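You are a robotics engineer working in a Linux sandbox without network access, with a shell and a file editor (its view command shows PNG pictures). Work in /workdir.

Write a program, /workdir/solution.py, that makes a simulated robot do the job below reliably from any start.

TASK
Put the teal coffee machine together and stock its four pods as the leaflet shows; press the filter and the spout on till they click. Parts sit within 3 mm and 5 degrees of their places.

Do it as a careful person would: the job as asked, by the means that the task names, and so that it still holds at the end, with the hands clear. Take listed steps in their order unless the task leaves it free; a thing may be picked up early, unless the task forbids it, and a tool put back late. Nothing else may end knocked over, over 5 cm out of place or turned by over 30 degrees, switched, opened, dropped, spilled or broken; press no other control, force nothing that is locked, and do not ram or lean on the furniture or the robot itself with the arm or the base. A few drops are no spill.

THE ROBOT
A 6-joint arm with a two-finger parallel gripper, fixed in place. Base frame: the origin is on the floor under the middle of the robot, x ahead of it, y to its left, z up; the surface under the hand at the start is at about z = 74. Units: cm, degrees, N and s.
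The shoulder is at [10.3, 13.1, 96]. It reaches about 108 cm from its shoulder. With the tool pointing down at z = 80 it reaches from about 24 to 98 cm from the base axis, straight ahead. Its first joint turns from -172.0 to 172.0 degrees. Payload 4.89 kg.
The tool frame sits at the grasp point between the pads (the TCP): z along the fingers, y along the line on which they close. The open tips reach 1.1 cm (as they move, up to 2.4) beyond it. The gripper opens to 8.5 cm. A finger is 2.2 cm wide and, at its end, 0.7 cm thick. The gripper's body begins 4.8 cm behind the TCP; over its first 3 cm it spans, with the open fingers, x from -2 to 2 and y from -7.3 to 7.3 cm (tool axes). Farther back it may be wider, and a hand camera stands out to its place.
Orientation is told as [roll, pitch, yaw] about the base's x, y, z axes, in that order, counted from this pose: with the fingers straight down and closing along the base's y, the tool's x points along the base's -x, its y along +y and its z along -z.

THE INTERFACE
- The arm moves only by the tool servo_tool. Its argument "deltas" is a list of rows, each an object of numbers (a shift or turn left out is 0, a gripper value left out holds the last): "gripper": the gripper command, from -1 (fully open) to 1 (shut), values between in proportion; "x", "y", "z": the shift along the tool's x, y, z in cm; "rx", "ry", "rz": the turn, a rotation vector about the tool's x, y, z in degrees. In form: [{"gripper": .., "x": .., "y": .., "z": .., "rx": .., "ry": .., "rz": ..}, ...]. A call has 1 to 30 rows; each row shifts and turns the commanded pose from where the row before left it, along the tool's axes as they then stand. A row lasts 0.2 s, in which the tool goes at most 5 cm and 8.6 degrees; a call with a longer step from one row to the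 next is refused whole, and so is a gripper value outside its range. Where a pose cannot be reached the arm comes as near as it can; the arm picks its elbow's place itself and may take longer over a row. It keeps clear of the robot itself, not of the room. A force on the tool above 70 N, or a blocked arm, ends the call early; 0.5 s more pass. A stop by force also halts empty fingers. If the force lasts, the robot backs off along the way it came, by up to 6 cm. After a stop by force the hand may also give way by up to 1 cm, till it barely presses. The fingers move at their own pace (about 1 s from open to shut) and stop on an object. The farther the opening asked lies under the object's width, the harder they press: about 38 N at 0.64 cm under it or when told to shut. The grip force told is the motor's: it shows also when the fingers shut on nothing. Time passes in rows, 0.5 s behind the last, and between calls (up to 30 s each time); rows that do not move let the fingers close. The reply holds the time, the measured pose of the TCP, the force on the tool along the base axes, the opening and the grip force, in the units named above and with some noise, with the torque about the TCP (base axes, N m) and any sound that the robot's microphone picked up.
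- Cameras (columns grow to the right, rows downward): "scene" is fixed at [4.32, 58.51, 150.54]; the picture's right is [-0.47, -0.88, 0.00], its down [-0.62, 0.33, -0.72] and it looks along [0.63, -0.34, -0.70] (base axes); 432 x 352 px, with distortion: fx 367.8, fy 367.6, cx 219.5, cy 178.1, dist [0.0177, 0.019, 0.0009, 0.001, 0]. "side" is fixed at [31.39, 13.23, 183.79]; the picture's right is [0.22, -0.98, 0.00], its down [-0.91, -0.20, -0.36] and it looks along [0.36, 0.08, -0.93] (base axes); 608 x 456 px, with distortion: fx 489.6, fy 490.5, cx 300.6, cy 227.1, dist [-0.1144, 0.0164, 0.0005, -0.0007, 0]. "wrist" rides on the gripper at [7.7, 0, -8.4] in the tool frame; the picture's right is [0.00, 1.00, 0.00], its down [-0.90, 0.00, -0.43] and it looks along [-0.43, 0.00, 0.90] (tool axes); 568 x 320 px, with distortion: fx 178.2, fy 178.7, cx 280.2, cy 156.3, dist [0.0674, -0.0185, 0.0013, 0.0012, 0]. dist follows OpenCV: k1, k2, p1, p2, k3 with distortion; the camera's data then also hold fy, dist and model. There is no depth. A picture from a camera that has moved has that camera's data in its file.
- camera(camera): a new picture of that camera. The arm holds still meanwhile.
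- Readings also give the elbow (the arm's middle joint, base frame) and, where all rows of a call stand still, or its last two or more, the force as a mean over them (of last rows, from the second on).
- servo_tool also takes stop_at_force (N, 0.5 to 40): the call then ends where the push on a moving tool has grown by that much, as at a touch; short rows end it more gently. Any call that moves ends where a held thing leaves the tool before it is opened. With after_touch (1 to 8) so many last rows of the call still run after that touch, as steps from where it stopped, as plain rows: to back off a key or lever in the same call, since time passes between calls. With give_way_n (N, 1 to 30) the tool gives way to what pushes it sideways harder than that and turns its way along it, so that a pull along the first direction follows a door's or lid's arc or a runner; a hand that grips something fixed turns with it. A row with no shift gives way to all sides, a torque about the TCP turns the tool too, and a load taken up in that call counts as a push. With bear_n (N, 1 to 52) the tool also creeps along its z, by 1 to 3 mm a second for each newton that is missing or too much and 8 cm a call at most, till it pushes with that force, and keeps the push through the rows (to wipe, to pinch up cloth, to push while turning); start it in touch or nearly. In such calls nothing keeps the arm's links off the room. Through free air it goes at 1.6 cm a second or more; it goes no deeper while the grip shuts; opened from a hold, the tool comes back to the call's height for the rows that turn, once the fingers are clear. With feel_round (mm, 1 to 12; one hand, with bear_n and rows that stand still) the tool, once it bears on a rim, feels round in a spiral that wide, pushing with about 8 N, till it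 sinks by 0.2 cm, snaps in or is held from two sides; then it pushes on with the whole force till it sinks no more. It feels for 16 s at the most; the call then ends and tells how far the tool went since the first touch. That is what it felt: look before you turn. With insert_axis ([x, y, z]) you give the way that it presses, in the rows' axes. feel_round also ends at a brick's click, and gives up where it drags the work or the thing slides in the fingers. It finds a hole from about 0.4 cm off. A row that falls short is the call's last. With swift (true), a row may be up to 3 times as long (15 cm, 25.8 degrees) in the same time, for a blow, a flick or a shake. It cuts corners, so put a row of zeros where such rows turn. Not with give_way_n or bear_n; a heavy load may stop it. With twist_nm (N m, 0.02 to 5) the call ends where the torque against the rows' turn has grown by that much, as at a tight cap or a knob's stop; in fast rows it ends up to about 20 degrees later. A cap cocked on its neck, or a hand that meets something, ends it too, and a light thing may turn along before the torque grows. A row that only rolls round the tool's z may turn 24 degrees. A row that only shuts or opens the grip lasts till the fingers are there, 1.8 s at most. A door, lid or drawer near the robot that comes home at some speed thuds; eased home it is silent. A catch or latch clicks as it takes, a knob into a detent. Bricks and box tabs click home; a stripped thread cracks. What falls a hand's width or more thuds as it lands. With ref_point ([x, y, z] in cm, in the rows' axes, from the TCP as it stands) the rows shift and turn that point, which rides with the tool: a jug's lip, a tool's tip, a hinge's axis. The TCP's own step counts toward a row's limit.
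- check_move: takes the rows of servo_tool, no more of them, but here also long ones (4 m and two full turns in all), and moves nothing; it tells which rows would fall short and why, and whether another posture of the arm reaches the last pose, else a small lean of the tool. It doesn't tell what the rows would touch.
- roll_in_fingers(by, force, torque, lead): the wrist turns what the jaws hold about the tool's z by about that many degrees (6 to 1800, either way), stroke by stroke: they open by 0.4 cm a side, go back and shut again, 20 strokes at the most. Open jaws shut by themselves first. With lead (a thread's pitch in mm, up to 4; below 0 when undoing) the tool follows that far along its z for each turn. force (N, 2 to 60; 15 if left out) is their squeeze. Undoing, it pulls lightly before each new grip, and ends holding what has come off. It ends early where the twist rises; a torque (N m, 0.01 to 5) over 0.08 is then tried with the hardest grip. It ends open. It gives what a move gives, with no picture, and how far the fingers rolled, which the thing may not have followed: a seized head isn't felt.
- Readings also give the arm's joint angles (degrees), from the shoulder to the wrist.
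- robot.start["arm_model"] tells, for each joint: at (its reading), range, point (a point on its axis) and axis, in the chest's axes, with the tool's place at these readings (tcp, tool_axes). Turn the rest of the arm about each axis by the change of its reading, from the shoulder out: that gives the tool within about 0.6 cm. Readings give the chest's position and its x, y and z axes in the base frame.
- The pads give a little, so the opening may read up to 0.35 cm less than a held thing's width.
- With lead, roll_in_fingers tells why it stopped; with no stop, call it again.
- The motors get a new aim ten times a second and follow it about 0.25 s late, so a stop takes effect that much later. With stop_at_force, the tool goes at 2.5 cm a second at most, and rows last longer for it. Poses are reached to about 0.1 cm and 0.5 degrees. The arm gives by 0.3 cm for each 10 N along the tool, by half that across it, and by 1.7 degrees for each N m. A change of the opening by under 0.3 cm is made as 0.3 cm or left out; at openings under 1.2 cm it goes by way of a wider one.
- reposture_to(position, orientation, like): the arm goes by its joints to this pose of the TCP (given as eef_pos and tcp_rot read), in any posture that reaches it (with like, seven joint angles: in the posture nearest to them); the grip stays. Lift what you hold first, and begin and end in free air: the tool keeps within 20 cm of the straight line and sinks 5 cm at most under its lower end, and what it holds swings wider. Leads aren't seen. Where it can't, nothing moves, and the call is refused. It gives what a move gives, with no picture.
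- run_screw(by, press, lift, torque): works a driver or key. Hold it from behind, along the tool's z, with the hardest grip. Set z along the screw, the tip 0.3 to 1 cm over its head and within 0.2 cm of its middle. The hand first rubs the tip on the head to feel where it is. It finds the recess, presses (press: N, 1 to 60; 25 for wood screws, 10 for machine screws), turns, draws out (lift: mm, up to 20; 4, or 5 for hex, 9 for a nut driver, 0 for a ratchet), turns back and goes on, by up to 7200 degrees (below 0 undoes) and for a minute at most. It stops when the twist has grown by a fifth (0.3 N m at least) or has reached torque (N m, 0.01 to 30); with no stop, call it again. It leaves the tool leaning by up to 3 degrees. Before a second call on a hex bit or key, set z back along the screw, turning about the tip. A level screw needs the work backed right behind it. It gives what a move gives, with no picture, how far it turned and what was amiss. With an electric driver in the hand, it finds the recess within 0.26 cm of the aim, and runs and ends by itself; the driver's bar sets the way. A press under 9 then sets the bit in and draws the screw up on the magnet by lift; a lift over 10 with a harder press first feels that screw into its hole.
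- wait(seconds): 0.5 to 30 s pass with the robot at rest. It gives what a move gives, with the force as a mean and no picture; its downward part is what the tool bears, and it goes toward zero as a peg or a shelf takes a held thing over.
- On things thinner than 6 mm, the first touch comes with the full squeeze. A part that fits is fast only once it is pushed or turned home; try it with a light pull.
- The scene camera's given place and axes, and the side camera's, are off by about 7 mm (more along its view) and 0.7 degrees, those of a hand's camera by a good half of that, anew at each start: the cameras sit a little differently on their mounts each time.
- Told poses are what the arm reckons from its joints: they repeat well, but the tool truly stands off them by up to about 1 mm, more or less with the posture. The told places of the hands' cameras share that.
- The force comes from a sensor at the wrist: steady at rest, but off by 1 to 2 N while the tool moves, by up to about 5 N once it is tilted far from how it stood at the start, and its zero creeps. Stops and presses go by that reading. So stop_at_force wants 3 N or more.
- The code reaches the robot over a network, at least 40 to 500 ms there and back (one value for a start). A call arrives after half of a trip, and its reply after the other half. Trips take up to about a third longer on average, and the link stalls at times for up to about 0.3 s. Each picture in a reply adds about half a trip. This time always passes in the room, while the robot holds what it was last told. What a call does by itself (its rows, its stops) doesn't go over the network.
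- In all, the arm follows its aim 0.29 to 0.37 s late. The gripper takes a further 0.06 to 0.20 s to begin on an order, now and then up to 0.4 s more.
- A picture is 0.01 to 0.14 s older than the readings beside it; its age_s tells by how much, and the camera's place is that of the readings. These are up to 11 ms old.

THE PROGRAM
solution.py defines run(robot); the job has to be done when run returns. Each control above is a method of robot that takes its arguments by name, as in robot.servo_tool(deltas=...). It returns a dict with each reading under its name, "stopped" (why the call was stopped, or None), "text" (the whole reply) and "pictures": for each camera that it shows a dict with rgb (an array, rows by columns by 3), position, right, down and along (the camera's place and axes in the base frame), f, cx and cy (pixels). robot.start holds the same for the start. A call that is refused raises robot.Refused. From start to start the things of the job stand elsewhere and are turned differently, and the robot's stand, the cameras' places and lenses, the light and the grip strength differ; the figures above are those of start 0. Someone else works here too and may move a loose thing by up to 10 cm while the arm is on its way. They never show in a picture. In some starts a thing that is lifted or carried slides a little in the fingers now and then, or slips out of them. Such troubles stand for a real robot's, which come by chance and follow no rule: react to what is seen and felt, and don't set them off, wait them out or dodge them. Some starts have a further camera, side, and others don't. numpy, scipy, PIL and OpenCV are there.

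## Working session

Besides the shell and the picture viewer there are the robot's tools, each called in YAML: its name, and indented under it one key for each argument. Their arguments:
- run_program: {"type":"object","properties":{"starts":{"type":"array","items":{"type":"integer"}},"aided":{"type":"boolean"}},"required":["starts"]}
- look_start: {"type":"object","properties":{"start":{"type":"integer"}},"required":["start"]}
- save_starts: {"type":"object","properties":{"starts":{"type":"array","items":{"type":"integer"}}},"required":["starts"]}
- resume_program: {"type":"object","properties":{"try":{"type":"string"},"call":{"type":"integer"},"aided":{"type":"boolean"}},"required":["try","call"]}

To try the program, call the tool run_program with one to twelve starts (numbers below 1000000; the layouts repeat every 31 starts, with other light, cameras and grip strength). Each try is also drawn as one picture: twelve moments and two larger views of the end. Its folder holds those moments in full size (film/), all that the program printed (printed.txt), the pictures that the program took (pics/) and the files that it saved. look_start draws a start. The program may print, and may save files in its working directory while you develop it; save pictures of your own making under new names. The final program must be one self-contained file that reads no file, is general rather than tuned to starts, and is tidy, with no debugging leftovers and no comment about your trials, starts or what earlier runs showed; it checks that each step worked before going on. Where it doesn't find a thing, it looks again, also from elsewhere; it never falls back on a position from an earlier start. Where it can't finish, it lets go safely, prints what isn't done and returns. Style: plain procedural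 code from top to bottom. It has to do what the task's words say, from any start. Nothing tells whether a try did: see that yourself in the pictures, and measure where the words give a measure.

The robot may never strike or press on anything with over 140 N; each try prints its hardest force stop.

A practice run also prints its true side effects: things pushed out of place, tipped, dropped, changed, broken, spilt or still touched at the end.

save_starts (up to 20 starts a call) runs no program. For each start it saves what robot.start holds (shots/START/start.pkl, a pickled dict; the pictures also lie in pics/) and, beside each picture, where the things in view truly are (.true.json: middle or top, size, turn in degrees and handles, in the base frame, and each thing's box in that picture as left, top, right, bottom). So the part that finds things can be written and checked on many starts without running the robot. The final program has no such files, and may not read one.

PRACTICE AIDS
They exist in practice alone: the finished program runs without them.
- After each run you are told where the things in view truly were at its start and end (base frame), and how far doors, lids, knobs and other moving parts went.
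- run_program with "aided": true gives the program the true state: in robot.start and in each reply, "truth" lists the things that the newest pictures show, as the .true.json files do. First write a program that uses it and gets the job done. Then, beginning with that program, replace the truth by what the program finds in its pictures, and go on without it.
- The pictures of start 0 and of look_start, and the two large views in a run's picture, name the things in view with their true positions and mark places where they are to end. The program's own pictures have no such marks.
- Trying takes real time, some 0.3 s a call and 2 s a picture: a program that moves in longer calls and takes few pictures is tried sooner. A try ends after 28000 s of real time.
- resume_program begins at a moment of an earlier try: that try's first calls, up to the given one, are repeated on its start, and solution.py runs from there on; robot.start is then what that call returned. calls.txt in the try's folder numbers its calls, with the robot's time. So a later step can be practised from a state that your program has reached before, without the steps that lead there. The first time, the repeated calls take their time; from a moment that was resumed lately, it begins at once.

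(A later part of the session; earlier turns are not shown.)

```bash
cd /workdir && cat src/00_head.py src/10_geom.py src/20_models.py src/30_arm.py
```

```text
"""Assemble the teal coffee machine and stock its pods, as its leaflet shows.

Every part has a small geometric model.  The hand camera finds the parts by
matching those models' outlines and colours, a planner picks a grasp that the
arm can use both where the part lies and where it belongs (setting the part
down in between where no single grasp will do), and each part is seated by
feel and then checked in a new picture.  Units: cm, degrees, N.
"""
import re
from contextlib import suppress
from functools import lru_cache
from types import SimpleNamespace

import cv2
import numpy as np
from scipy.ndimage import gaussian_filter1d, maximum_filter1d, minimum_filter1d
from scipy.spatial import ConvexHull
from scipy.spatial.transform import Rotation


class Trouble(Exception):
    """A step did not work out as planned."""


class OutOfReach(Trouble):
    """The camera can't be brought to see a point."""


# ---------------------------------------------------------------- geometry

X, Y, Z = np.eye(3)


def length(v):
    return np.sqrt(np.einsum('...i,...i', v, v))


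def unit(v):
    v = np.asarray(v, float)
    return v / (length(v)[..., None] + 1e-12)


def turn(axis, degrees):
    return Rotation.from_rotvec(np.radians(degrees)[..., None] * np.asarray(axis)).as_matrix()


def pose(position=(0, 0, 0), rotation=np.eye(3)):
    """4 x 4 transform(s) from position(s) and rotation matrices."""
    position, rotation = np.asarray(position, float), np.asarray(rotation, float)
    out = np.zeros(np.broadcast_shapes(position.shape[:-1], rotation.shape[:-2]) + (4, 4))
    out[..., :3, :3], out[..., :3, 3], out[..., 3, 3] = rotation, position, 1
    return out


def spins(count):
    """Equally spaced turns about z."""
    return pose(rotation=turn(Z, np.arange(count) * 360 / count))


def inverse(T):
    back = np.swapaxes(T[..., :3, :3], -1, -2)
    return pose(-(back @ T[..., :3, 3:])[..., 0], back)


def apply(T, points):
    origin = T[:3, 3] if T.ndim == 2 else T[..., None, :3, 3]
    return np.asarray(points, float) @ np.swapaxes(T[..., :3, :3], -1, -2) + origin


def shifted(T, by):
    return pose(T[..., :3, 3] + by, T[..., :3, :3])


def nudged(T, step, pivot=(0, 0, 0)):
    """T shifted by step[:3] and turned by step[3:] about its own point pivot."""
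    spin = Rotation.from_rotvec(np.radians(step[3:6])).as_matrix()
    centre = apply(T, pivot)
    return pose(centre + step[:3] + spin @ (T[:3, 3] - centre), spin @ T[:3, :3])


def step_between(A, B):
    """Shift and rotation vector that take A to B, along A's own axes."""
    D = inverse(A) @ B
    return np.r_[D[:3, 3], Rotation.from_matrix(D[:3, :3]).as_rotvec(degrees=True)]


def straight(A, B, count):
    """Poses on the straight way from A to B, both included."""
    step, share = step_between(A, B), np.linspace(0, 1, count + 1)[:, None]
    return A @ pose(share * step[:3], Rotation.from_rotvec(share * step[3:], True).as_matrix())


def angle_between(A, B):
    trace = (A[..., :3, :3] * B[..., :3, :3]).sum((-1, -2))
    return np.degrees(np.arccos(np.clip((trace - 1) / 2, -1, 1)))


def tilt_of(T):
    return np.degrees(np.arccos(np.clip(T[..., 2, 2], -1, 1)))


def swing(a, b):
    """The smallest rotation that takes direction a to direction b."""
    axis = np.cross(a, b) if abs(a @ b) < 0.999999 else np.cross(a, [0.0, 0.8, 0.6])
    return turn(unit(axis), np.degrees(np.arccos(np.clip(a @ b, -1, 1))))


def outline(hx, hy, r, z, at=(0, 0)):
    """Corners of a rounded rectangle with half sides hx, hy (a circle if both equal r)."""
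    r = max(min(r, hx, hy), 0.02)
    steps = 8 if hx == hy else 3
    points = []
    for quarter, (sx, sy) in enumerate([(1, 1), (-1, 1), (-1, -1), (1, -1)]):
        a = (quarter + np.arange(steps + (hx != hy)) / steps) * np.pi / 2
        points.append(np.c_[at[0] + sx * (hx - r) + r * np.cos(a),
                            at[1] + sy * (hy - r) + r * np.sin(a), np.full(len(a), z)])
    return np.concatenate(points)


def ring(r, z, at=(0, 0)):
    return outline(r, r, r, z, at)


def block(hx, hy, r, z0, z1, colour=None, at=(0, 0), bevel=0.0, foot=0.0, taper=0.0, wall=0.0, mouth=1):
    """An upright rounded block, bevelled at top and foot.

    With a wall it is hollow, and open at the top (mouth 1) or below (mouth -1)."""
    levels = sorted({(foot, z0), (0.0, z0 + foot), (taper, z1 - bevel), (taper + bevel, z1)})
    corners = np.concatenate([outline(hx - d, hy - d, r - d, z, at) for d, z in levels])
    hull = ConvexHull(corners)
    half = np.array([hx - taper / 2, hy - taper / 2, (z1 - z0) / 2])
    return SimpleNamespace(hull=hull, planes=np.unique(hull.equations.round(5), axis=0),
                           centre=np.array([*at, (z0 + z1) / 2]), half=half,
                           rounding=min(r, *half[:2]), wall=wall, mouth=mouth, colour=colour,
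                           radius=length(half) + taper)


def post(r, z0, z1, colour=None, **shape):
    return block(r, r, r, z0, z1, colour, **shape)


def distance_to(solid, points):
    """Signed distance of points from a block."""
    offset = np.abs(points - solid.centre) - solid.half
    x, y, end = offset[..., 0] + solid.rounding, offset[..., 1] + solid.rounding, offset[..., 2]
    side = np.hypot(x.clip(0), y.clip(0)) + np.minimum(np.maximum(x, y), 0) - solid.rounding
    distance = np.hypot(side.clip(0), end.clip(0)) + np.minimum(np.maximum(side, end), 0)
    if solid.wall:
        over_floor = solid.mouth * (points[..., 2] - solid.centre[2]) + solid.half[2]
        distance = np.maximum(distance, np.minimum(-side, over_floor) - solid.wall)
    return distance


def hidden_by(solid, eye, points):
    """Which points a block hides from the eye (both in the block's frame)."""
    rays = eye - points
    nearest = np.clip(((solid.centre - points) * rays).sum(1) / (rays * rays).sum(1), 0, 1)
    close = length(points + nearest[:, None] * rays - solid.centre) < solid.radius
    out = np.zeros(len(points), bool)
    if close.any():
        height = points[close] @ solid.planes[:, :3].T + solid.planes[:, 3] + 0.03
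        climb = rays[close] @ solid.planes[:, :3].T + 1e-12
        enter = np.where(climb < 0, -height / climb, 0).max(1)
        leave = np.where(climb > 0, -height / climb, 1)
        by_mouth = (solid.wall > 0) & (solid.mouth * solid.planes[leave.argmin(1), 2] > 0.9)
        out[close] = (enter < leave.min(1)) & ~(by_mouth & (height.max(1) < 0))
    return out


def edge_samples(blocks, lines, spacing):
    """Points along all edges, with their direction, two face normals and share of length."""
    edges = []
    for hull in [solid.hull for solid in blocks]:
        normals = hull.equations[:, :3]
        edges += [(*hull.points[np.delete(face, k)], normals[i], normals[j])
                  for i, face in enumerate(hull.simplices) for k, j in enumerate(hull.neighbors[i])
                  if i < j and normals[i] @ normals[j] < 0.9999]
    for line in lines:
        edges += [(a, b, Z, -Z) for a, b in zip(line, np.roll(line, -1, 0))]
    rows = []
    for a, b, first, second in edges:
        count = int(np.ceil(length(b - a) / spacing - 0.01))
        rows += [np.r_[a + (b - a) * (k + 0.5) / count, unit(b - a), first, second,
                       length(b - a) / count] for k in range(count)]
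    rows = np.array(rows)
    return SimpleNamespace(at=rows[:, :3], along=rows[:, 3:6], first=rows[:, 6:9],
                           second=rows[:, 9:12], length=rows[:, 12])


def skin_samples(blocks, count):
    """Points spread evenly over the blocks' faces, with their normal and colour."""
    random = np.random.default_rng(0)
    faces = np.concatenate([b.hull.points[b.hull.simplices] for b in blocks])
    normals = np.concatenate([b.hull.equations[:, :3] for b in blocks])
    colours = np.concatenate([[b.colour or ''] * len(b.hull.simplices) for b in blocks])
    area = np.cumsum(length(np.cross(faces[:, 1] - faces[:, 0], faces[:, 2] - faces[:, 0])))
    chosen = np.searchsorted(area, (np.arange(count) + 0.5) * area[-1] / count)
    at = (random.dirichlet([1, 1, 1], count)[:, :, None] * faces[chosen]).sum(1)
    return SimpleNamespace(at=at, normal=normals[chosen], colour=colours[chosen])

# ---------------------------------------------------------------- the things

TABLE = 74.0        # height of the table top
TRAY = 0.4          # height of a tray's floor over it
PLATE = 2.2         # height of the machine's base plate
STAND = 1.6         # height of the block that the spout may rest on
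ROUND = 24          # turns that stand for a round part's symmetry


def model(blocks, lines=(), turns=2, grips=(0,), pinches=(), spacing=0.35):
    """A thing made of blocks.  Its origin is under its middle and its long side runs along y.

    grips: the blocks to close the fingers round, best first.  pinches: further pieces to
    take it by where it has fallen over, each with the direction in which the fingers close."""
    lines = list(lines) + [outline(*(b.half[:2] - b.wall), b.rounding - b.wall,
                                   b.centre[2] + b.mouth * (b.half[2] + 0.01), b.centre)
                           for b in blocks if b.wall]
    corners = np.concatenate([b.hull.points for b in blocks])
    centre = (corners.min(0) + corners.max(0)) / 2
    holds = [(blocks[k] if isinstance(k, int) else k, across, 2 * rank)
             for rank, k in enumerate(grips) for across in (X, Y)[:1 if turns == ROUND else 2]]
    return SimpleNamespace(
        blocks=blocks, turns=turns, corners=corners, holds=holds + [(*pinch, 6) for pinch in pinches],
        centre=centre, radius=length(corners - centre).max(),
        balance=np.average([b.centre for b in blocks], 0, [b.half.prod() for b in blocks]),
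        edges=edge_samples(blocks, lines, spacing), skin=skin_samples(blocks, 400))


def vessel(body, *others, **details):
    """An open box, which can also be pinched by a wall."""
    (hx, hy, hz), z, half = body.half, body.centre[2], body.wall / 2
    walls = [(block(half, hy - 0.8, 0, z - hz, z + hz, at=(hx - half, 0)), X),
             (block(hx - 0.8, half, 0, z - hz, z + hz, at=(0, hy - half)), Y)]
    return model([body, *others], pinches=walls, **details)


def handle(z, colour):
    return block(0.69, 1.99, 0.35, z, z + 1.4, colour, bevel=0.2)


def rim(at, hx, hy, r=0.45):
    return block(hx + 0.35, hy + 0.35, r + 0.35, PLATE, PLATE + 0.5, at=at, wall=0.22)


def lid(hx, hy, colour):
    return model([block(hx, hy, 0.45, 0.6, 0.9, colour), handle(0.9, colour),
                  block(hx - 0.28, hy - 0.28, 0.25, 0, 0.6, foot=0.2)],
                 grips=[1, 0], pinches=[(block(hx - 0.5, hy - 0.5, 0.2, 0, 0.9), Z)])


def pod(colour):
    return model([post(1.45, 0.1, 2.85, colour, taper=0.32, bevel=0.42), post(1.85, 0, 0.1, colour)],
                 turns=ROUND, pinches=[(post(1.85, -0.45, 0.6), X)])


POD_RINGS = {'red': (-6.9, -8.5), 'green': (-11.9, -8.5),
             'purple': (-6.9, -3.5), 'gold': (-11.9, -3.5)}
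JUG, BOX, DRIP, TANK, TOWER, PEG = (0.5, -6.2), (-10.2, 6.2), (10, -6.8), (-0.5, 6), (10, 6), (10, -1.2)

MODELS = {
    'machine': model(
        [block(14.58, 11.78, 1.4, 0.42, PLATE, 'black', bevel=0.18), block(9, 7, 1, 0, 0.42),
         block(3.98, 5.19, 0.82, PLATE, 16.2, 'teal', TOWER),
         block(3.68, 4.88, 0.5, 16.2, 17.0, None, TOWER, bevel=0.18),
         block(2.2, 1.65, 0.3, 11.2, 13.2, 'teal', (10, -0.84)),
         block(0.68, 0.48, 0.1, 13.2, 14.7, None, PEG, bevel=0.25),
         rim(JUG, 2.9, 2.9, 2.9), rim(BOX, 2.8, 4.0), rim(DRIP, 2.9, 3.8), rim(TANK, 2.9, 4.7)],
        [ring(r, z, at) for at in POD_RINGS.values() for r, z in ((2.3, 2.68), (1.94, 2.57))],
        turns=1, spacing=0.5),
    'leaflet': model([block(21, 14.85, 0.1, -0.2, 0, 'white')],
                     [outline(4.2, 3.35, 0.4, 0, (12, -10.35)), outline(3.9, 3.15, 0, 0, (-16.1, -10.55))],
                     turns=1, spacing=1.0),
    'jug': model([post(2.9, 0, 7.42, 'steel', wall=0.25, foot=0.13)], turns=ROUND),
    'pod box': vessel(block(2.8, 4.0, 0.55, 0, 8, 'slate', wall=0.3)),
    'drip tray': vessel(block(2.9, 3.8, 0.53, 0, 2.2, 'grey', wall=0.3, foot=0.23),
                        lines=[outline(2.62, 3.52, 0.2, 0.42)]),
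    'whisk': model([post(1.86, 0, 0.8, 'steel', bevel=0.07), post(0.76, 0.8, 1.7, 'white'),
                    post(0.65, 1.7, 6.2, 'white', bevel=0.2)], turns=ROUND, grips=[2]),
    'float': model([post(0.8, 0, 2.8, 'red', bevel=0.2)], turns=ROUND),
    'round lid': model([post(2.9, 0.7, 0.86, 'black'), post(0.89, 0.86, 2.4, 'black', bevel=0.2),
                        post(2.55, 0, 0.7, foot=0.2)],
                       turns=ROUND, grips=[1], pinches=[(post(2.35, 0, 0.9), Z), (post(2.9, 0.2, 1.3), X)]),
    'box lid': lid(2.8, 4.0, 'grey'),
    'cup grid': model(
        [block(0.23, 3.8, 0.1, 0.6, 1.7, 'steel', (x, 0)) for x in (-2.65, 2.65)]
        + [block(2.5, 0.2, 0.02, 0.8, 0.9, 'steel', (0, side * y))
           for side in (-1, 1) for y in (1.2, 2.0, 2.8, 3.6)]
        + [block(0.15, 3.5, 0.1, 0, 0.6, None, (x, 0)) for x in (-2.45, 2.45)],
        grips=[block(2.88, 3.8, 0.1, 0.6, 1.7)]),
    'tank': vessel(block(2.9, 4.7, 0.55, 0, 14, 'clear', wall=0.08, foot=0.1)),
    'socket': model([post(1.8, 0.2, 1.6, 'clear', wall=0.15)]),    # it shows on the tank's floor
    'filter': model([post(1.6, 0, 7, 'white', bevel=0.2, foot=0.3),
                     post(0.7, 7, 12.7, 'blue', bevel=0.2)],
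                    [ring(1.62, z) for z in (5.2, 6.1)], turns=ROUND, grips=[1, 0]),
    'tank lid': lid(2.9, 4.7, 'black'),
    'brew unit': model([block(2.53, 3.74, 0.3, 0, 5.05, 'black', bevel=0.25),
                        block(0.7, 2.0, 0.4, 5.05, 6.6, 'orange', bevel=0.2)],
                       [ring(0.57, 5.3, (x, y)) for x in (-1.6, 1.6) for y in (-2.5, 2.5)],
                       grips=[1, 0]),
    'hood': vessel(block(4.0, 5.2, 0.8, 0, 3.7, 'teal', bevel=0.2, wall=0.22, mouth=-1),
                   handle(3.7, 'steel'), grips=[1]),
    'spout': model([block(1.8, 3.8, 0.55, 1.6, 2.8, 'teal', bevel=0.3),
                    block(1.4, 3.57, 0.2, 0, 1.6, None, (0, 0.12)),
                    post(0.47, -1.1, 0, 'black', at=(0, -2.5), foot=0.15)], turns=1, grips=[0, 1]),
    **{colour + ' pod': pod(colour) for colour in POD_RINGS},
}
DARK, LIGHT = -1, 1
MARKS = {   # what tells a part's ends apart: place, outward normal, step to either side, shade
    'float': [((0, 0, 0), -Z, 0.6 * aside, DARK) for aside in (X, Y)],
    'spout': [((1.4 * s, 1.3, z), s * X, 0.4 * Y, DARK) for s in (-1, 1) for z in (0.3, 0.7, 1.1)]
    + [((0.47 * s, -2.5, -0.5), s * X, 0.9 * Y, DARK) for s in (-1, 1)]
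    + [((0, -2.97, -0.5), -Y, 0.9 * X, DARK), ((0, -2.5, -1.1), -Z, 0.9 * X, DARK),
       ((0, 2.5, 0), -Z, 1.1 * X, DARK)],
    **{name: [(b.centre + (b.half - 0.1) * aside + b.mouth * b.half * Z, b.mouth * Z, 0.45 * aside, LIGHT)
              for b in MODELS[name].blocks[:1] for aside in (X, -X, Y, -Y)]
       for name in ('jug', 'pod box', 'drip tray', 'hood')}}
SPOUT_HOLE = np.array([0, 2.5, 0])
TOPPLY = ('float', 'spout')                          # these may lie any way up
LEAFLET_LEAN = pose((0, 7.43, 13.06), turn(X, 60))   # the sheet, from the middle of its foot
TABLE_TOP = (-31, 88), (-58, 18)                     # the table's edges, from there too
WALL_GAP = 16, 22                                    # least and greatest distance of the wall
WALL = [block(200, 20, 1, 0, 200, at=(0, 20)), block(200, 34, 1, 69, 100, at=(0, -4))]      # with its shelf


def seat(at, z, on, depth, click=False):
    """A part's place on the machine, what carries it there, and how deep it goes in."""
    return SimpleNamespace(place=pose((*at, z)), on=on, depth=depth, click=click)


STEPS = {   # in the leaflet's order
    'drip tray': seat(DRIP, PLATE, 'machine', 0.6),
    'jug': seat(JUG, PLATE, 'machine', 0.6),
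    'pod box': seat(BOX, PLATE, 'machine', 0.6),
    'float': seat(DRIP, PLATE + 0.4, 'drip tray', 1.8),
    'whisk': seat(JUG, PLATE + 0.4, 'jug', 7.1),
    'cup grid': seat(DRIP, PLATE + 1.6, 'drip tray', 1.5),
    'round lid': seat(JUG, PLATE + 6.9, 'jug', 0.6),
    'box lid': seat(BOX, PLATE + 7.4, 'pod box', 0.6),
    'tank': seat(TANK, PLATE, 'machine', 0.6),
    'filter': seat(TANK, PLATE + 0.4, 'tank', 13.6, click=True),
    'tank lid': seat(TANK, PLATE + 13.4, 'tank', 0.6),
    'brew unit': seat(TOWER, 12.5, 'machine', 4.5),
    'hood': seat(TOWER, 16.2, 'machine', 2.4),
    'spout': seat((PEG[0], PEG[1] - 2.5), 13.2, 'machine', 1.5, click=True),
    **{colour + ' pod': seat(at, PLATE, 'machine', 0.6) for colour, at in POD_RINGS.items()},
}

# ---------------------------------------------------------------- the arm

SHOULDER = np.array([6.0, 0.0, 96.0])
UPPER, FORE, OFFSET, WRIST, HAND = 42.5, 39.2, 13.4, 10.0, 24.2
LOWEST = np.radians([-100, -45, 4, -40, 20, -164])
HIGHEST = np.radians([150, 108, 150, 250, 160, 164])
WIDEST = 8.5
DOWNWARD = np.diag([-1.0, 1.0, -1.0])


def arm_points(joints):
    """The tool's pose, the elbow, the forearm's end and the wrist's middle for joint angles."""
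    q = np.moveaxis(joints, -1, 0)[..., None]
    out = X * np.cos(q[0]) + Y * np.sin(q[0])
    left = np.cross(Z, out)
    pitch = q[1] + q[2] - q[3]
    upper, fore, back, link = [out * np.sin(a) + Z * np.cos(a)
                               for a in (q[1], q[1] + q[2], pitch, pitch + np.pi / 2)]
    elbow = SHOULDER + UPPER * upper
    end = elbow + FORE * fore
    wrist = end + OFFSET * left + WRIST * link
    z = left * np.cos(q[4]) - back * np.sin(q[4])
    x = -link * np.cos(q[5]) - np.cross(z, link) * np.sin(q[5])
    tool = pose(wrist + HAND * z, np.stack([x, np.cross(z, x), z], -1))
    return SimpleNamespace(tool=tool, elbow=elbow, end=end, wrist=wrist, left=left, link=link)


def joints_for(tools):
    """Joint angles for tool poses, and whether the arm can take them."""
    x, z = tools[..., :3, 0], tools[..., :3, 2]
    wrist = tools[..., :3, 3] - HAND * z - SHOULDER
    q0 = (np.arctan2(wrist[..., 1], wrist[..., 0])
          - np.arcsin(np.minimum(OFFSET / length(wrist[..., :2]), 1)))
    out = X * np.cos(q0)[..., None] + Y * np.sin(q0)[..., None]
    left = np.cross(Z, out)
    link = unit(np.cross(z, left))
    end = wrist - WRIST * link
    r, h = (end * out).sum(-1), end[..., 2]
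    q2 = np.arccos(np.clip((r * r + h * h - UPPER ** 2 - FORE ** 2) / (2 * UPPER * FORE), -1, 1))
    q1 = np.arctan2(r, h) - np.arctan2(FORE * np.sin(q2), UPPER + FORE * np.cos(q2))
    q3 = q1 + q2 - np.arctan2(-link[..., 2], (link * out).sum(-1))
    q4 = np.arccos(np.clip((z * left).sum(-1), -1, 1))
    q5 = np.arctan2(-(x * np.cross(z, link)).sum(-1), -(x * link).sum(-1))
    joints = np.stack([q0, q1, q2, q3, q4, q5], -1)
    meets_body = (q0 > np.radians(24)) & (q1 < np.radians(-12))
    return joints, ((joints > LOWEST) & (joints < HIGHEST)).all(-1) & ~meets_body


def tip_depth(width):
    """How far the finger tips reach beyond the TCP at an opening."""
    return np.sqrt(5.75 ** 2 - (width / 2 - 0.57) ** 2) - 3.3


def ball_row(a, b, radius, count):
    return np.c_[np.linspace(a, b, count), np.full(count, radius)]


@lru_cache(None)
def hand_balls(width):
    """Balls (x, y, z, radius) that fill the gripper and its camera at an opening."""
    tip, half = tip_depth(width), width / 2
    bend = np.interp(width, [0, WIDEST], [0.68, -0.12])
    knee_y, knee_z = 3.06 + 3.17 * np.cos(bend), -8.35 + 3.17 * np.sin(bend)
    balls = [ball_row([0, 0, -10.2], [0, 0, -26], 3.95, 8),
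             ball_row([4.5, 0, -11.5], [6.5, 0, -10.5], 1.1, 2),
             ball_row([-4.3, 0, -9.3], [-4.3, 0, -11.7], 2.2, 2), [[8.3, 0, -9.7, 2.4]]]
    for s in (-1, 1):
        pad = s * (half + 0.38)
        balls += [ball_row([x, pad, tip - 0.35], [x, pad, tip - 3.6], 0.38, 6)
                  for x in (-0.75, 0, 0.75)]
        for x in (-0.7, 0.7):
            balls += [ball_row([x, s * (half + 0.9), tip - 3.2], [x, s * (half + 2.4), tip - 5], 0.7, 3),
                      ball_row([x, s * (half + 2.5), tip - 5.9], [x, s * knee_y, knee_z], 0.75, 4)]
        balls += [ball_row([x, s * (half + 0.75), tip - 4.45], [x, s * 1.6, -7.4], 0.7, 4)
                  for x in (-1.3, 0, 1.3)]
        balls += [[[0, s * 4.4, -8.2, 1.3], [0, s * 1.3, -7.0, 2.1]]]
    return np.concatenate(balls)


def gap_to(blocks, T, centres, radii):
    """For each row of balls, its least distance from the blocks at T (exact below 6 cm)."""
    gaps = np.full(centres.shape[:2], 6.0)
    for solid in blocks:
        near = length(centres - apply(T, solid.centre)) < solid.radius + radii + 6
        if near.any():
            local = apply(inverse(T), centres[near])
            distance = distance_to(solid, local) - np.broadcast_to(radii, near.shape)[near]
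            gaps[near] = np.minimum(gaps[near], distance)
    return gaps.min(1)


def bench(w):
    """The frame of table and wall, at the leaflet's foot."""
    return w.where['leaflet'] @ inverse(LEAFLET_LEAN)


def room_for(w, centres, radii, ignore=()):
    """For each row of balls, its least distance from the known things and the wall."""
    gap = np.full(len(centres), 6.0)
    if 'leaflet' in w.where:
        gap = gap_to(WALL, bench(w) @ pose(w.wall * Y), centres, radii)
    low, high = centres.min((0, 1)) - 6 - np.max(radii), centres.max((0, 1)) + 6 + np.max(radii)
    for name, T in w.where.items():
        thing = MODELS[name]
        middle = apply(T, thing.centre)
        if name not in ignore and length(middle - middle.clip(low, high)) < thing.radius:
            gap = np.minimum(gap, gap_to(thing.blocks, T, centres, radii))
    return gap


def clearance(w, tools, width, load=None, ignore=()):
    """The room left round arm, hand and load at each tool pose; -9 where the arm can't go."""
    joints, able = joints_for(tools)
    gaps = np.full(len(tools), -9.0)
    if not able.any():
        return gaps
    tools, arm = tools[able], arm_points(joints[able])
    balls = hand_balls(round(width, 1))
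    if load is not None:
        balls = np.r_[balls, np.c_[load, np.zeros(len(load))]]
    forearm = np.linspace(arm.elbow, arm.end, 10, axis=1)[:, 3:]
    links = np.stack([arm.end + k * arm.left for k in (-2.5, 4, 7.5, 10.5)]
                     + [arm.wrist - k * arm.link for k in (3.3, 6.6, 10, 12.5)], 1)
    centres = np.concatenate([apply(tools, balls[:, :3]), forearm, links], 1)
    radii = np.r_[balls[:, 3], np.full(15, 4.6)]
    gap = (centres[..., 2] - radii).min(1) - w.floor
    own = apply(tools, [[0, 0, 0], [0, 0, -9], [8, 0, -10]])
    gap = np.minimum(gap, length(own[:, :, None] - forearm[:, None]).min((1, 2)) - 10)
    gap = np.minimum(gap, length(own[..., :2] - SHOULDER[:2]).min(1) - 24)
    free = gap > -0.5
    if free.any():
        gap[free] = np.minimum(gap[free], room_for(w, centres[free], radii, ignore))
    gaps[able] = gap
    return gaps


def load_points(w):
    """Points on the held part, in the tool's frame."""
    if w.held is None:
        return None
    thing = MODELS[w.held.name]
    return apply(w.held.pose, np.r_[thing.corners[::3], thing.skin.at[::4]])


def note_reply(w, reply):
    """Keep the newest readings, and notice if the held part is gone."""
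    w.reply = reply
    rotation = Rotation.from_euler('xyz', reply['tcp_rot'], degrees=True).as_matrix() @ DOWNWARD
    w.tool = pose(reply['eef_pos'], rotation)
    w.width = float(np.clip(reply['gripper_width'], 0, WIDEST))
    w.clicked |= bool(re.search('heard:.*(snap|click)', reply['text']))
    if w.held and ('left the tool' in reply['text'] or w.width < w.held.width / 2 - 0.3):
        name, w.held = w.held.name, None
        w.hint[name] = w.tool[:3, 3]
        raise Trouble(f'the {name} slipped out of the fingers')


def servo(w, tools, settle=2, **options):
    """Send the tool through these poses, one per row.  False if it was stopped on the way.

    w.aim follows the commanded pose, which the arm meets only to about a millimetre."""
    tools = list(tools) + [tools[-1]] * settle
    for first in range(0, len(tools), 30):
        way = [w.aim] + tools[first:first + 30]
        rows = [dict(zip(('x', 'y', 'z', 'rx', 'ry', 'rz'), step_between(a, b).tolist()))
                for a, b in zip(way, way[1:])]
        reply = w.robot.servo_tool(deltas=rows, **options)
        w.aim = way[-1]
        if reply['stopped']:
            fine = np.concatenate([straight(a, b, 20) for a, b in zip(way, way[1:])])
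            w.aim = fine[length(fine[:, :3, 3] - reply['eef_pos']).argmin()]
        note_reply(w, reply)
        if reply['stopped']:
            break
    if length(w.tool[:3, 3] - w.aim[:3, 3]) > 0.18 or angle_between(w.tool, w.aim) > 0.8:
        w.aim = w.tool
    return not reply['stopped']


def slide(w, goal, stride, **options):
    """Move in a straight line, in rows no longer than stride."""
    step = step_between(w.aim, goal)
    count = int(max(length(step[:3]) / stride, length(step[3:]) / min(4 * stride, 7))) + 1
    return servo(w, straight(w.aim, goal, count)[1:], **options)


def set_opening(w, width):
    command = float(np.clip(1 - 2 * width / WIDEST, -1, 1))
    note_reply(w, w.robot.servo_tool(deltas=[{'gripper': command}]))


def way_up(tool, direction):
    """Poses that rise from a tool pose, drawn in where the arm would be over-stretched."""
    tools = [tool]
    while tools[-1][2, 3] < TABLE + 42 and len(tools) < 90:
        inward = unit((SHOULDER - tools[-1][:3, 3]) * [1, 1, 0])
        rise = direction if len(tools) < 16 else Z
        options = shifted(tools[-1], 0.6 * unit(rise + np.arange(0, 3, 0.25)[:, None] * inward))
        able = joints_for(options)[1]
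        if not able.any():
            break
        tools.append(options[able.argmax()])
    return np.array(tools)


def joint_line(a, b):
    ends = joints_for(np.array([a, b]))[0]
    count = int(np.abs(ends[1] - ends[0]) @ [90, 80, 60, 30, 30, 14] / 0.8) + 2
    tools = arm_points(np.linspace(*ends, count)).tool
    tools[0], tools[-1] = a, b
    return tools


def lowered(w, tools):
    """The same way, with the load no higher over the things than it needs to be."""
    heights, drops = tools[:, 2, 3], np.arange(1.0, 24)
    below = shifted(tools[:, None], -drops[:, None] * Z).reshape(-1, 4, 4)
    free = clearance(w, below, w.width, load_points(w)).reshape(len(tools), -1) > 2.5
    need = heights - np.cumprod(free, 1).sum(1)
    need[[0, -1]] = heights[[0, -1]]
    apart = length(tools[:, None, :2, 3] - tools[:, :2, 3]) + angle_between(tools[:, None], tools) / 30
    return shifted(tools, np.minimum((need - 1.5 * apart).max(1) - heights, 0)[:, None] * Z)


def plan_path(w, goal):
    """Up, across and down to the goal: tool poses and the room at each, or None."""
    def room(tools):
        return clearance(w, tools, w.width, load_points(w))

    ends = []
    for tool in (w.aim, goal):
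        ways = []
        for direction in (Z, -tool[:3, 2]):
            tools = way_up(tool, direction)
            gaps = room(tools)
            free = np.argmin(np.r_[gaps >= min(gaps[0] - 0.15, 0.5), False])
            ways.append((tools[:max(free, 1)], gaps[:max(free, 1)]))
        ends.append(max(ways, key=lambda way: way[0][-1, 2, 3] + 2 * way[1][:12].clip(0, 2).mean())[0])
    up, down = ends
    for margin in (3.5, 1.2):
        for height in np.arange(min(up[0, 2, 3], down[0, 2, 3]), TABLE + 46, 3.0):
            i, j = [min(np.searchsorted(way[:, 2, 3], height), len(way) - 1) for way in (up, down)]
            across = joint_line(up[i], down[j])
            gaps = room(across)
            from_end = 0.8 * np.minimum(np.arange(len(gaps)), np.arange(len(gaps))[::-1])
            least = max(min(gaps[0], gaps[-1]) - 0.2, 0.5)
            if (gaps >= np.minimum(margin, least + 0.1 * from_end)).all():
                tools = np.concatenate([up[:i], across, down[:j][::-1]])
                tools = lowered(w, tools) if w.held else tools
                return tools, room(tools)
    return None


def travel(w, goal, feeling=0):
    """Go to a tool pose round the things, slowly where they are near.  False if there is no way.

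    For about the last feeling cm, a touch stops the arm."""
    path = plan_path(w, goal)
    if path is None:
        return False
    tools, gaps = path
    stride = np.clip(0.6 * minimum_filter1d(gaps, 7), 0.6, 3.0 if w.held else 4.0)
    steps = np.maximum(length(np.diff(tools[:, :3, 3], axis=0)),
                       angle_between(tools[1:], tools[:-1]) * stride.max() / 7.5) + 1e-6
    along = np.r_[0, np.cumsum(steps)]
    stride = np.minimum(stride, 0.7 + 0.6 * np.minimum(along, along[-1] - along))
    clock = np.r_[0, np.cumsum(steps / stride[1:])]
    marks = np.interp(np.linspace(0, clock[-1], int(clock[-1]) + 2)[1:], clock, np.arange(len(tools)))
    rows = []
    for mark in marks[:-1]:
        k = int(mark)
        rows.append(straight(tools[k], tools[k + 1], 50)[round(50 * (mark - k))])
    rows = np.array(rows + [goal])
    swift = np.argmax(np.r_[length(rows[:, :3, 3] - goal[:3, 3]) < feeling, True])
    for part, options in ((rows[:swift], {}), (rows[swift:], {'stop_at_force': 9})):
        if len(part) and not servo(w, part, **options) and length(w.tool[:3, 3] - goal[:3, 3]) > 0.5:
            raise Trouble(f"the arm was stopped on its way ({w.reply['stopped']})")
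    return True
```

```bash
cd /workdir && cat src/40_camera.py src/50_vision.py
```

```text
# ---------------------------------------------------------------- the hand camera


def project(w, view, points):
    """Pixels of points in a view, and whether the view shows them clear of the hand."""
    local = apply(inverse(view.tool @ w.mount), points)
    depth = np.maximum(local[..., 2], 0.4 * length(local))
    x, y = local[..., 0] / depth, local[..., 1] / depth
    k1, k2, p1, p2, k3 = view.distortion
    rr = x * x + y * y
    stretch = 1 + rr * (k1 + rr * (k2 + rr * k3))
    u = (x * stretch + 2 * p1 * x * y + p2 * (rr + 2 * x * x)) * view.lens[0, 0] + view.lens[0, 2]
    v = (y * stretch + 2 * p2 * x * y + p1 * (rr + 2 * y * y)) * view.lens[1, 1] + view.lens[1, 2]
    rows, columns = view.free.shape
    shown = view.free[v.round().clip(0, rows - 1).astype(int), u.round().clip(0, columns - 1).astype(int)]
    return np.stack([u, v], -1).astype(np.float32), shown & (depth == local[..., 2])


def eye_of(w, view):
    return (view.tool @ w.mount)[:3, 3]


def sample(image, pixels):
    return cv2.remap(image, pixels, None, cv2.INTER_LINEAR, borderMode=cv2.BORDER_REPLICATE)


def view_from(w, picture):
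    """A picture of the hand camera, with the tool's pose and the pixels the hand leaves free."""
    rows, columns = picture['rgb'].shape[:2]
    lens = np.array([[picture['f'], 0, picture['cx']],
                     [0, picture.get('fy', picture['f']), picture['cy']], [0, 0, 1]])
    distortion = np.array(picture.get('dist', np.zeros(5)), float)
    grid = np.mgrid[0.5:rows:2, 0.5:columns:2][::-1].reshape(2, -1).T
    rays = unit(np.c_[cv2.undistortPoints(grid[:, None], lens, distortion)[:, 0], np.ones(len(grid))])
    balls = hand_balls(round(w.width, 1))
    centres = apply(inverse(w.mount), balls[:, :3])
    seen = centres[:, 2] > balls[:, 3] * 0.5
    limits = np.sqrt((length(centres) ** 2 - (balls[:, 3] + w.mount_doubt) ** 2).clip(0))
    covered = (rays @ centres[seen].T > limits[seen]).any(1).reshape((rows + 1) // 2, -1)
    free = cv2.resize((~covered).astype(np.uint8), (columns, rows), interpolation=cv2.INTER_NEAREST)
    free = cv2.erode(free, np.ones((5, 5)), borderValue=0).astype(bool)
    image = cv2.GaussianBlur(picture['rgb'].astype(np.float32), (0, 0), 0.5)
    return SimpleNamespace(tool=w.tool, lens=lens, distortion=distortion, free=free, image=image,
                           load={w.held.name: w.tool @ w.held.pose} if w.held else {})


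def look(w):
    return view_from(w, w.robot.camera(camera='wrist')['pictures']['wrist'])


def hidden(eye, points, where):
    """Which points the things at these poses hide from the eye."""
    out = np.zeros(len(points), bool)
    if not len(points):
        return out
    middle = points.mean(0)
    spread = length(points - middle).max()
    for name, T in where.items():
        thing = MODELS[name]
        centre = apply(T, thing.centre)
        share = np.clip((centre - middle) @ (eye - middle) / length(eye - middle) ** 2, 0, 1)
        if length(middle + share * (eye - middle) - centre) < thing.radius + spread:
            back = inverse(T)
            for solid in thing.blocks:
                if solid.colour != 'clear':
                    out[~out] = hidden_by(solid, apply(back, eye), apply(back, points[~out]))
    return out


def look_at(w, point, distance, elevation, unlike=(), side=None, wrist=None, ignore=()):
    """Move the camera to where it sees a point from about that far and that high, and look.

    It keeps away from the directions of the views in unlike, near the direction side and
    near the wrist angle wrist."""
    azimuth, rise, scale, roll = [a.ravel() for a in np.meshgrid(
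        np.arange(0, 360, 30), np.clip(elevation + np.array([0, -12, 12, -25, 25, -40]), 12, 89),
        [1, 1.25, 1.6], np.arange(0, 360, 30))]
    facing = turn(Z, azimuth) @ turn(Y, 90.0 + rise) @ turn(Z, roll)
    towards = facing[:, :, 2]
    eyes = point - towards * (distance * scale)[:, None]
    tools = pose(eyes, facing @ turn(X, -8.0)) @ inverse(w.mount)
    joints, able = joints_for(tools)
    cost = (np.abs(rise - elevation) / 12 + 4 * (scale - 1) + 1.5 * (1 + tools[:, 2, 2])
            + np.abs(joints - joints_for(w.aim)[0]) @ [0.5, 0.5, 0.3, 0.3, 0.3, 0.3])
    for view in unlike:
        cost += 5 * np.exp(8 * (towards @ unit(point - eye_of(w, view)) - 1))
    if side is not None:
        cost += 8 * (1 + towards @ side)
    if wrist is not None:
        cost += 2 * np.abs(joints[:, 5] - np.radians(wrist))
    order = np.argsort(cost)
    order = order[able[order]][:600]
    others = {name: T for name, T in w.where.items() if name not in ignore}
    order = order[clearance(w, tools[order], w.width, load_points(w)) > 2.0]
    for k in sorted(order[:150], key=lambda k: hidden(eyes[k], point[None], others)[0])[:4]:
        if travel(w, tools[k]):
            return look(w)
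    raise OutOfReach('no place to look from can be reached')


def look_round(w, point, distance, elevations):
    """Views of a point from different sides, as many of them as can be had."""
    views = []
    for elevation in elevations:
        with suppress(OutOfReach):
            views.append(look_at(w, point, distance, elevation, views, ignore=w.where))
    return views

# ---------------------------------------------------------------- seeing the things

COLOURS = {   # ranges of hue (degrees, from -30), saturation and value
    'black': (-30, 330, 0, 1, 0, 0.36), 'grey': (-30, 330, 0, 0.27, 0.14, 0.8),
    'white': (-30, 330, 0, 0.44, 0.34, 1), 'red': (-30, 14, 0.45, 1, 0.2, 1),
    'orange': (14, 40, 0.5, 1, 0.15, 1), 'gold': (31, 60, 0.42, 1, 0.25, 1),
    'green': (80, 155, 0.3, 1, 0.12, 1), 'teal': (145, 210, 0.17, 1, 0.05, 0.7),
    'clear': (110, 235, 0.04, 0.65, 0.2, 1), 'blue': (200, 240, 0.35, 1, 0.15, 1),
    'purple': (250, 320, 0.25, 1, 0.12, 1), 'slate': (-30, 330, 0, 0.45, 0.04, 0.62),
    'table': (10, 70, 0.06, 0.9, 0.36, 1)}


def has_colour(rgb, colour):
    hue, saturation, value = cv2.split(cv2.cvtColor(rgb.clip(0, 255) / 255, cv2.COLOR_RGB2HSV))
    channels = ((hue + 30) % 360 - 30, saturation, value)
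    limits = COLOURS[colour]
    return np.all([(c >= low) & (c <= high)
                   for c, low, high in zip(channels, limits[::2], limits[1::2])], 0)


def unhidden(w, view, name, T, points):
    """Pixels of a thing's points, and which of them the view shows."""
    pixels, shown = project(w, view, points)
    shown[shown] = ~hidden(eye_of(w, view), points[shown], {**w.where, **view.load, name: T})
    return pixels, shown


def skin_in(w, view, name, T):
    """Pixels of the points on a thing's faces, and which of them show and face the camera."""
    skin = MODELS[name].skin
    points = apply(T, skin.at)
    pixels, shown = unhidden(w, view, name, T, points)
    return pixels, shown & ((unit(eye_of(w, view) - points) @ T[:3, :3] * skin.normal).sum(1) > 0.4)


def edge_profiles(w, view, name, T, reach):
    """The picture's contrast across each visible piece of a thing's outline, in half pixels."""
    edges, camera = MODELS[name].edges, view.tool @ w.mount
    sight = apply(inverse(T), camera[:3, 3]) - edges.at
    chosen = np.nonzero((sight * edges.first).sum(1) * (sight * edges.second).sum(1) < 0)[0]
    points = apply(T, edges.at[chosen])
    pixels, shown = unhidden(w, view, name, T, points)
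    chosen, points, pixels = chosen[shown], points[shown], pixels[shown]
    if len(chosen) < 4:
        return None
    tangent = project(w, view, points + 0.1 * edges.along[chosen] @ T[:3, :3].T)[0] - pixels
    weight = np.minimum(10 * length(tangent) * edges.length[chosen], 4)
    tangent = unit(tangent)
    normal = tangent[:, ::-1] * [1, -1]
    local = apply(inverse(camera), points)
    slope = np.c_[normal, -(normal * local[:, :2]).sum(1) / local[:, 2]] * view.lens[0, 0] / local[:, 2:]
    across = np.arange(-reach - 0.5, reach + 0.6, 0.5)[:, None] * normal[:, None] + pixels[:, None]
    strips = [cv2.remap(view.image, (across + k * tangent[:, None]).astype(np.float32), None,
                        cv2.INTER_CUBIC, borderMode=cv2.BORDER_REPLICATE) for k in (-1, 0, 1)]
    strip = sum(strips) / 3
    contrast = length(strip[:, 2:] - strip[:, :-2])
    lengthwise = length(strips[2] - strips[0])[:, 1:-1] / 2
    crest = contrast / (maximum_filter1d(contrast, 7, axis=1) + 1e-6)
    return SimpleNamespace(points=points, slope=slope @ camera[:3, :3].T, weight=weight, contrast=contrast,
                           ridge=crest ** 3 * ((contrast - lengthwise - 1) / (contrast + 4)).clip(0))


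def outline_in(w, views, name, T, reach):
    """The edge profiles of all views together, or None where none shows the thing."""
    parts = [vars(p) for p in (edge_profiles(w, view, name, T, reach) for view in views) if p]
    return parts and SimpleNamespace(**{k: np.concatenate([p[k] for p in parts]) for k in parts[0]})


def nearest_edges(seen):
    """For each profile, how many pixels off its edge lies and how far it is to be trusted."""
    offsets = (np.arange(seen.ridge.shape[1]) - seen.ridge.shape[1] // 2) / 2
    peak = (seen.ridge * np.exp(-offsets ** 2 / 8))[:, 1:-1].argmax(1) + 1
    rows = np.arange(len(peak))
    a, b, c = [seen.contrast[rows, peak + k] for k in (-1, 0, 1)]
    offset = offsets[peak] + 0.25 * np.clip((c - a) / np.maximum(2 * b - a - c, 1e-3), -2, 2)
    return offset, seen.weight * seen.ridge[rows, peak] / (1 + (offset / 0.8) ** 2)


def levers(seen, centre):
    """Pixels by which each edge moves for a cm of shift and a degree of turn about a centre."""
    return np.c_[seen.slope, np.radians(np.cross(seen.points - centre, seen.slope))]


def refine(w, views, name, T, spread, frame=np.eye(3), pivot=None):
    """Fit a thing's outline to the views.  spread: the doubt in shift and turn along frame."""
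    pivot = MODELS[name].centre if pivot is None else pivot
    scale = np.kron(np.eye(2), frame) * np.asarray(spread, float)
    seen = outline_in(w, views, name, T, 1)
    if not seen:
        return T
    reach = int(np.clip(2.5 * length(levers(seen, apply(T, pivot)) @ scale).max(), 3, 30))
    seen = outline_in(w, views, name, T, reach)
    effect = (2 * levers(seen, apply(T, pivot)) @ scale).astype(np.float32)
    random, best = np.random.default_rng(0), np.zeros(6)
    for width in (1.2, 0.5, 0.2):
        ridge = gaussian_filter1d(seen.ridge, 0.5 + 0.15 * reach * width, axis=1)
        trials = best + width * random.normal(size=(500, 6)) * (np.arange(500) > 0)[:, None]
        columns = (effect @ trials.T + 2 * reach + 0.5).astype(int).clip(0, 4 * reach)
        votes = seen.weight @ np.take_along_axis(ridge, columns, 1) / seen.weight.sum()
        best = trials[(votes - 0.003 * (trials ** 2).sum(1)).argmax()]
    for _ in range(3):
        fitted = nudged(T, scale @ best, pivot)
        seen = outline_in(w, views, name, fitted, 3)
        if not seen:
            return T
        offset, trust = nearest_edges(seen)
        effect = levers(seen, apply(fitted, pivot)) @ scale
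        weighted = 0.25 * effect.T * trust
        best = best + np.linalg.solve(weighted @ effect + np.eye(6), weighted @ offset - best)
    return nudged(T, scale @ best, pivot)


def likeness(w, views, name, T):
    """How well the views bear out a thing at a pose: 0 to 1, and how many pixels of outline show."""
    seen = outline_in(w, views, name, T, 3)
    if not seen:
        return 0.0, 0.0
    edges = np.average(seen.ridge[:, 5:8].max(1), weights=seen.weight)
    skin, right = MODELS[name].skin, [np.ones(1)]
    for view in views:
        pixels, shown = skin_in(w, view, name, T)
        for colour in set(skin.colour[shown]) & set(COLOURS) - {'clear'}:
            right.append(has_colour(sample(view.image, pixels[None, shown & (skin.colour == colour)]), colour)[0])
    return edges * min(1.0, 0.3 + np.concatenate(right).mean()), seen.weight.sum()


@lru_cache(None)
def resting_poses(name):
    """The ways a thing can rest on a level surface at z = 0, the most upright first."""
    thing = MODELS[name]
    if name == 'leaflet':
        return [LEAFLET_LEAN]
    hull = ConvexHull(thing.corners)
    found = []
    for plane in sorted(np.unique(hull.equations.round(4), axis=0).tolist(), key=lambda p: p[2]):
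        down = unit(plane[:3])
        T = pose(-plane[3] * Z - swing(down, -Z) @ thing.centre * [1, 1, 0], swing(down, -Z))
        corners = apply(T, thing.corners)
        feet = corners[corners[:, 2] < 0.06, :2] - apply(T, thing.balance)[:2]
        steady = ConvexHull(feet, qhull_options='QJ').equations[:, 2].max() < -0.05
        alike = [(spins(thing.turns)[:, :3, :3] @ -other[2, :3] @ down).max() > 0.97 for other in found]
        if steady and not any(alike):
            found.append(T)
    return found + [pose(STAND * Z)] * (name == 'spout')


@lru_cache(None)
def top_view(name, index):
    """Edge points with their heading, and coloured points, of a resting thing from above."""
    thing, T = MODELS[name], resting_poses(name)[index]
    edges, skin, up = thing.edges, thing.skin, T[2, :3]
    first, second = edges.first @ up, edges.second @ up
    rim = (np.maximum(first, second) > 0.15) & (np.minimum(first, second) <= 0.15)
    rim &= (np.abs(edges.along @ up) < 0.9) & ~hidden(500 * Z, apply(T, edges.at), {name: T})
    total = np.cumsum(edges.length * rim)
    count = int(min(10 + 12 * thing.radius, 200))
    chosen = np.searchsorted(total, (np.arange(count) + 0.5) * total[-1] / count)
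    along = edges.along[chosen] @ T[:3, :3].T
    top = (skin.normal @ up > 0.4) & np.isin(skin.colour, list(COLOURS))
    top = np.nonzero(top & ~hidden(500 * Z, apply(T, skin.at), {name: T}))[0]
    alike = [top[skin.colour[top] == colour] for colour in set(skin.colour[top])]
    patches = [(apply(T, skin.at[group[::len(group) // 16 + 1]]), skin.colour[group[0]]) for group in alike]
    return apply(T, edges.at[chosen]), np.degrees(np.arctan2(along[:, 1], along[:, 0])), patches


def flat_pictures(w, views, centre, half, cell, height):
    """The views laid on a level square round centre, each with the trust due to its cells."""
    steps = np.arange(-half, half + 1) * cell
    grid = np.stack(np.broadcast_arrays(centre[0] + steps, centre[1] + steps[:, None], height), -1)
    images, trusts = [], []
    for view in views:
        pixels, shown = project(w, view, grid)
        sight = eye_of(w, view) - grid
        images.append(sample(view.image, pixels))
        trusts.append(shown * sight[..., 2].clip(0) ** 4 / length(sight) ** 6)
    trusts = np.array(trusts, np.float32)
    return images, trusts / (trusts.sum(0) + 1e-9)


def edge_field(image):
    """Edge strength and direction as complex numbers whose angle is twice the edge's heading."""
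    gx, gy = cv2.Sobel(image, -1, 1, 0, scale=1 / 8), cv2.Sobel(image, -1, 0, 1, scale=1 / 8)
    field = (gy * gy - gx * gx).sum(-1) - 2j * (gx * gy).sum(-1)
    return field / (np.abs(field) + 8 * np.sqrt(np.abs(field)) + 16)


def candidates(w, views, names, centre, radius, fallen=False, floor=TABLE + TRAY / 2):
    """Likely poses of things resting within radius of centre: (score, name, pose), best first."""
    size = max(MODELS[name].radius for name in names)
    cell = max(0.3, size / 30)
    inner, border = int(radius / cell), int(1.5 * size / cell) + 2

    @lru_cache(None)
    def level(k):
        images, trusts = flat_pictures(w, views, centre, inner + border, cell, floor + 2 * cell * k)
        return images, trusts, sum(edge_field(image) * t for image, t in zip(images, trusts))

    @lru_cache(None)
    def layer(k, cue):
        images, trusts, field = level(k)
        if cue in COLOURS:
            return sum(has_colour(image, cue) * t for image, t in zip(images, trusts))
        facing = (field * np.exp(-2j * np.radians(15 * cue))).real.astype(np.float32)
        return cv2.GaussianBlur(facing, (0, 0), 0.6)

    def mean_over(points, cues):
        total = np.zeros((2 * inner + 1, 2 * inner + 1), np.float32)
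        for (x, y, k), cue in zip(np.rint(points / [cell, cell, 2 * cell]).astype(int).tolist(), cues):
            total += layer(k, cue)[border + y:border + y + len(total), border + x:border + x + len(total)]
        return total / len(points)

    found = []
    for name in names:
        thing = MODELS[name]
        for index, rest in enumerate(resting_poses(name)[:None if fallen or name in TOPPLY else 1]):
            points, headings, patches = top_view(name, index)
            period = 360 / thing.turns if abs(rest[2, 2]) > 0.999 else 360
            yaws = np.arange(0, period, 15 if period == 15 else min(130 * cell / thing.radius, 15))
            scores = []
            for yaw, spin in zip(yaws, turn(Z, yaws)):
                score = mean_over(points @ spin.T, (np.rint((headings + yaw) / 15).astype(int) % 12).tolist())
                for spots, colour in patches:
                    share = mean_over(spots @ spin.T, [colour] * len(spots))
                    score *= (0.1 + 0.9 * share) ** (0.75 / len(patches))
                scores.append(score)
            score, best_yaw = np.max(scores, 0), yaws[np.argmax(scores, 0)]
            for _ in range(3):
                y, x = np.unravel_index(score.argmax(), score.shape)
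                at = [centre[0] + (x - inner) * cell, centre[1] + (y - inner) * cell, floor]
                found.append((score[y, x] * (1 if rest[2, 2] > 0.9 else 0.55), name, pose(at, turn(Z, best_yaw[y, x])) @ rest))
                cv2.circle(score, (int(x), int(y)), 6, -1, -1)
    return sorted(found, key=lambda item: -item[0])
```

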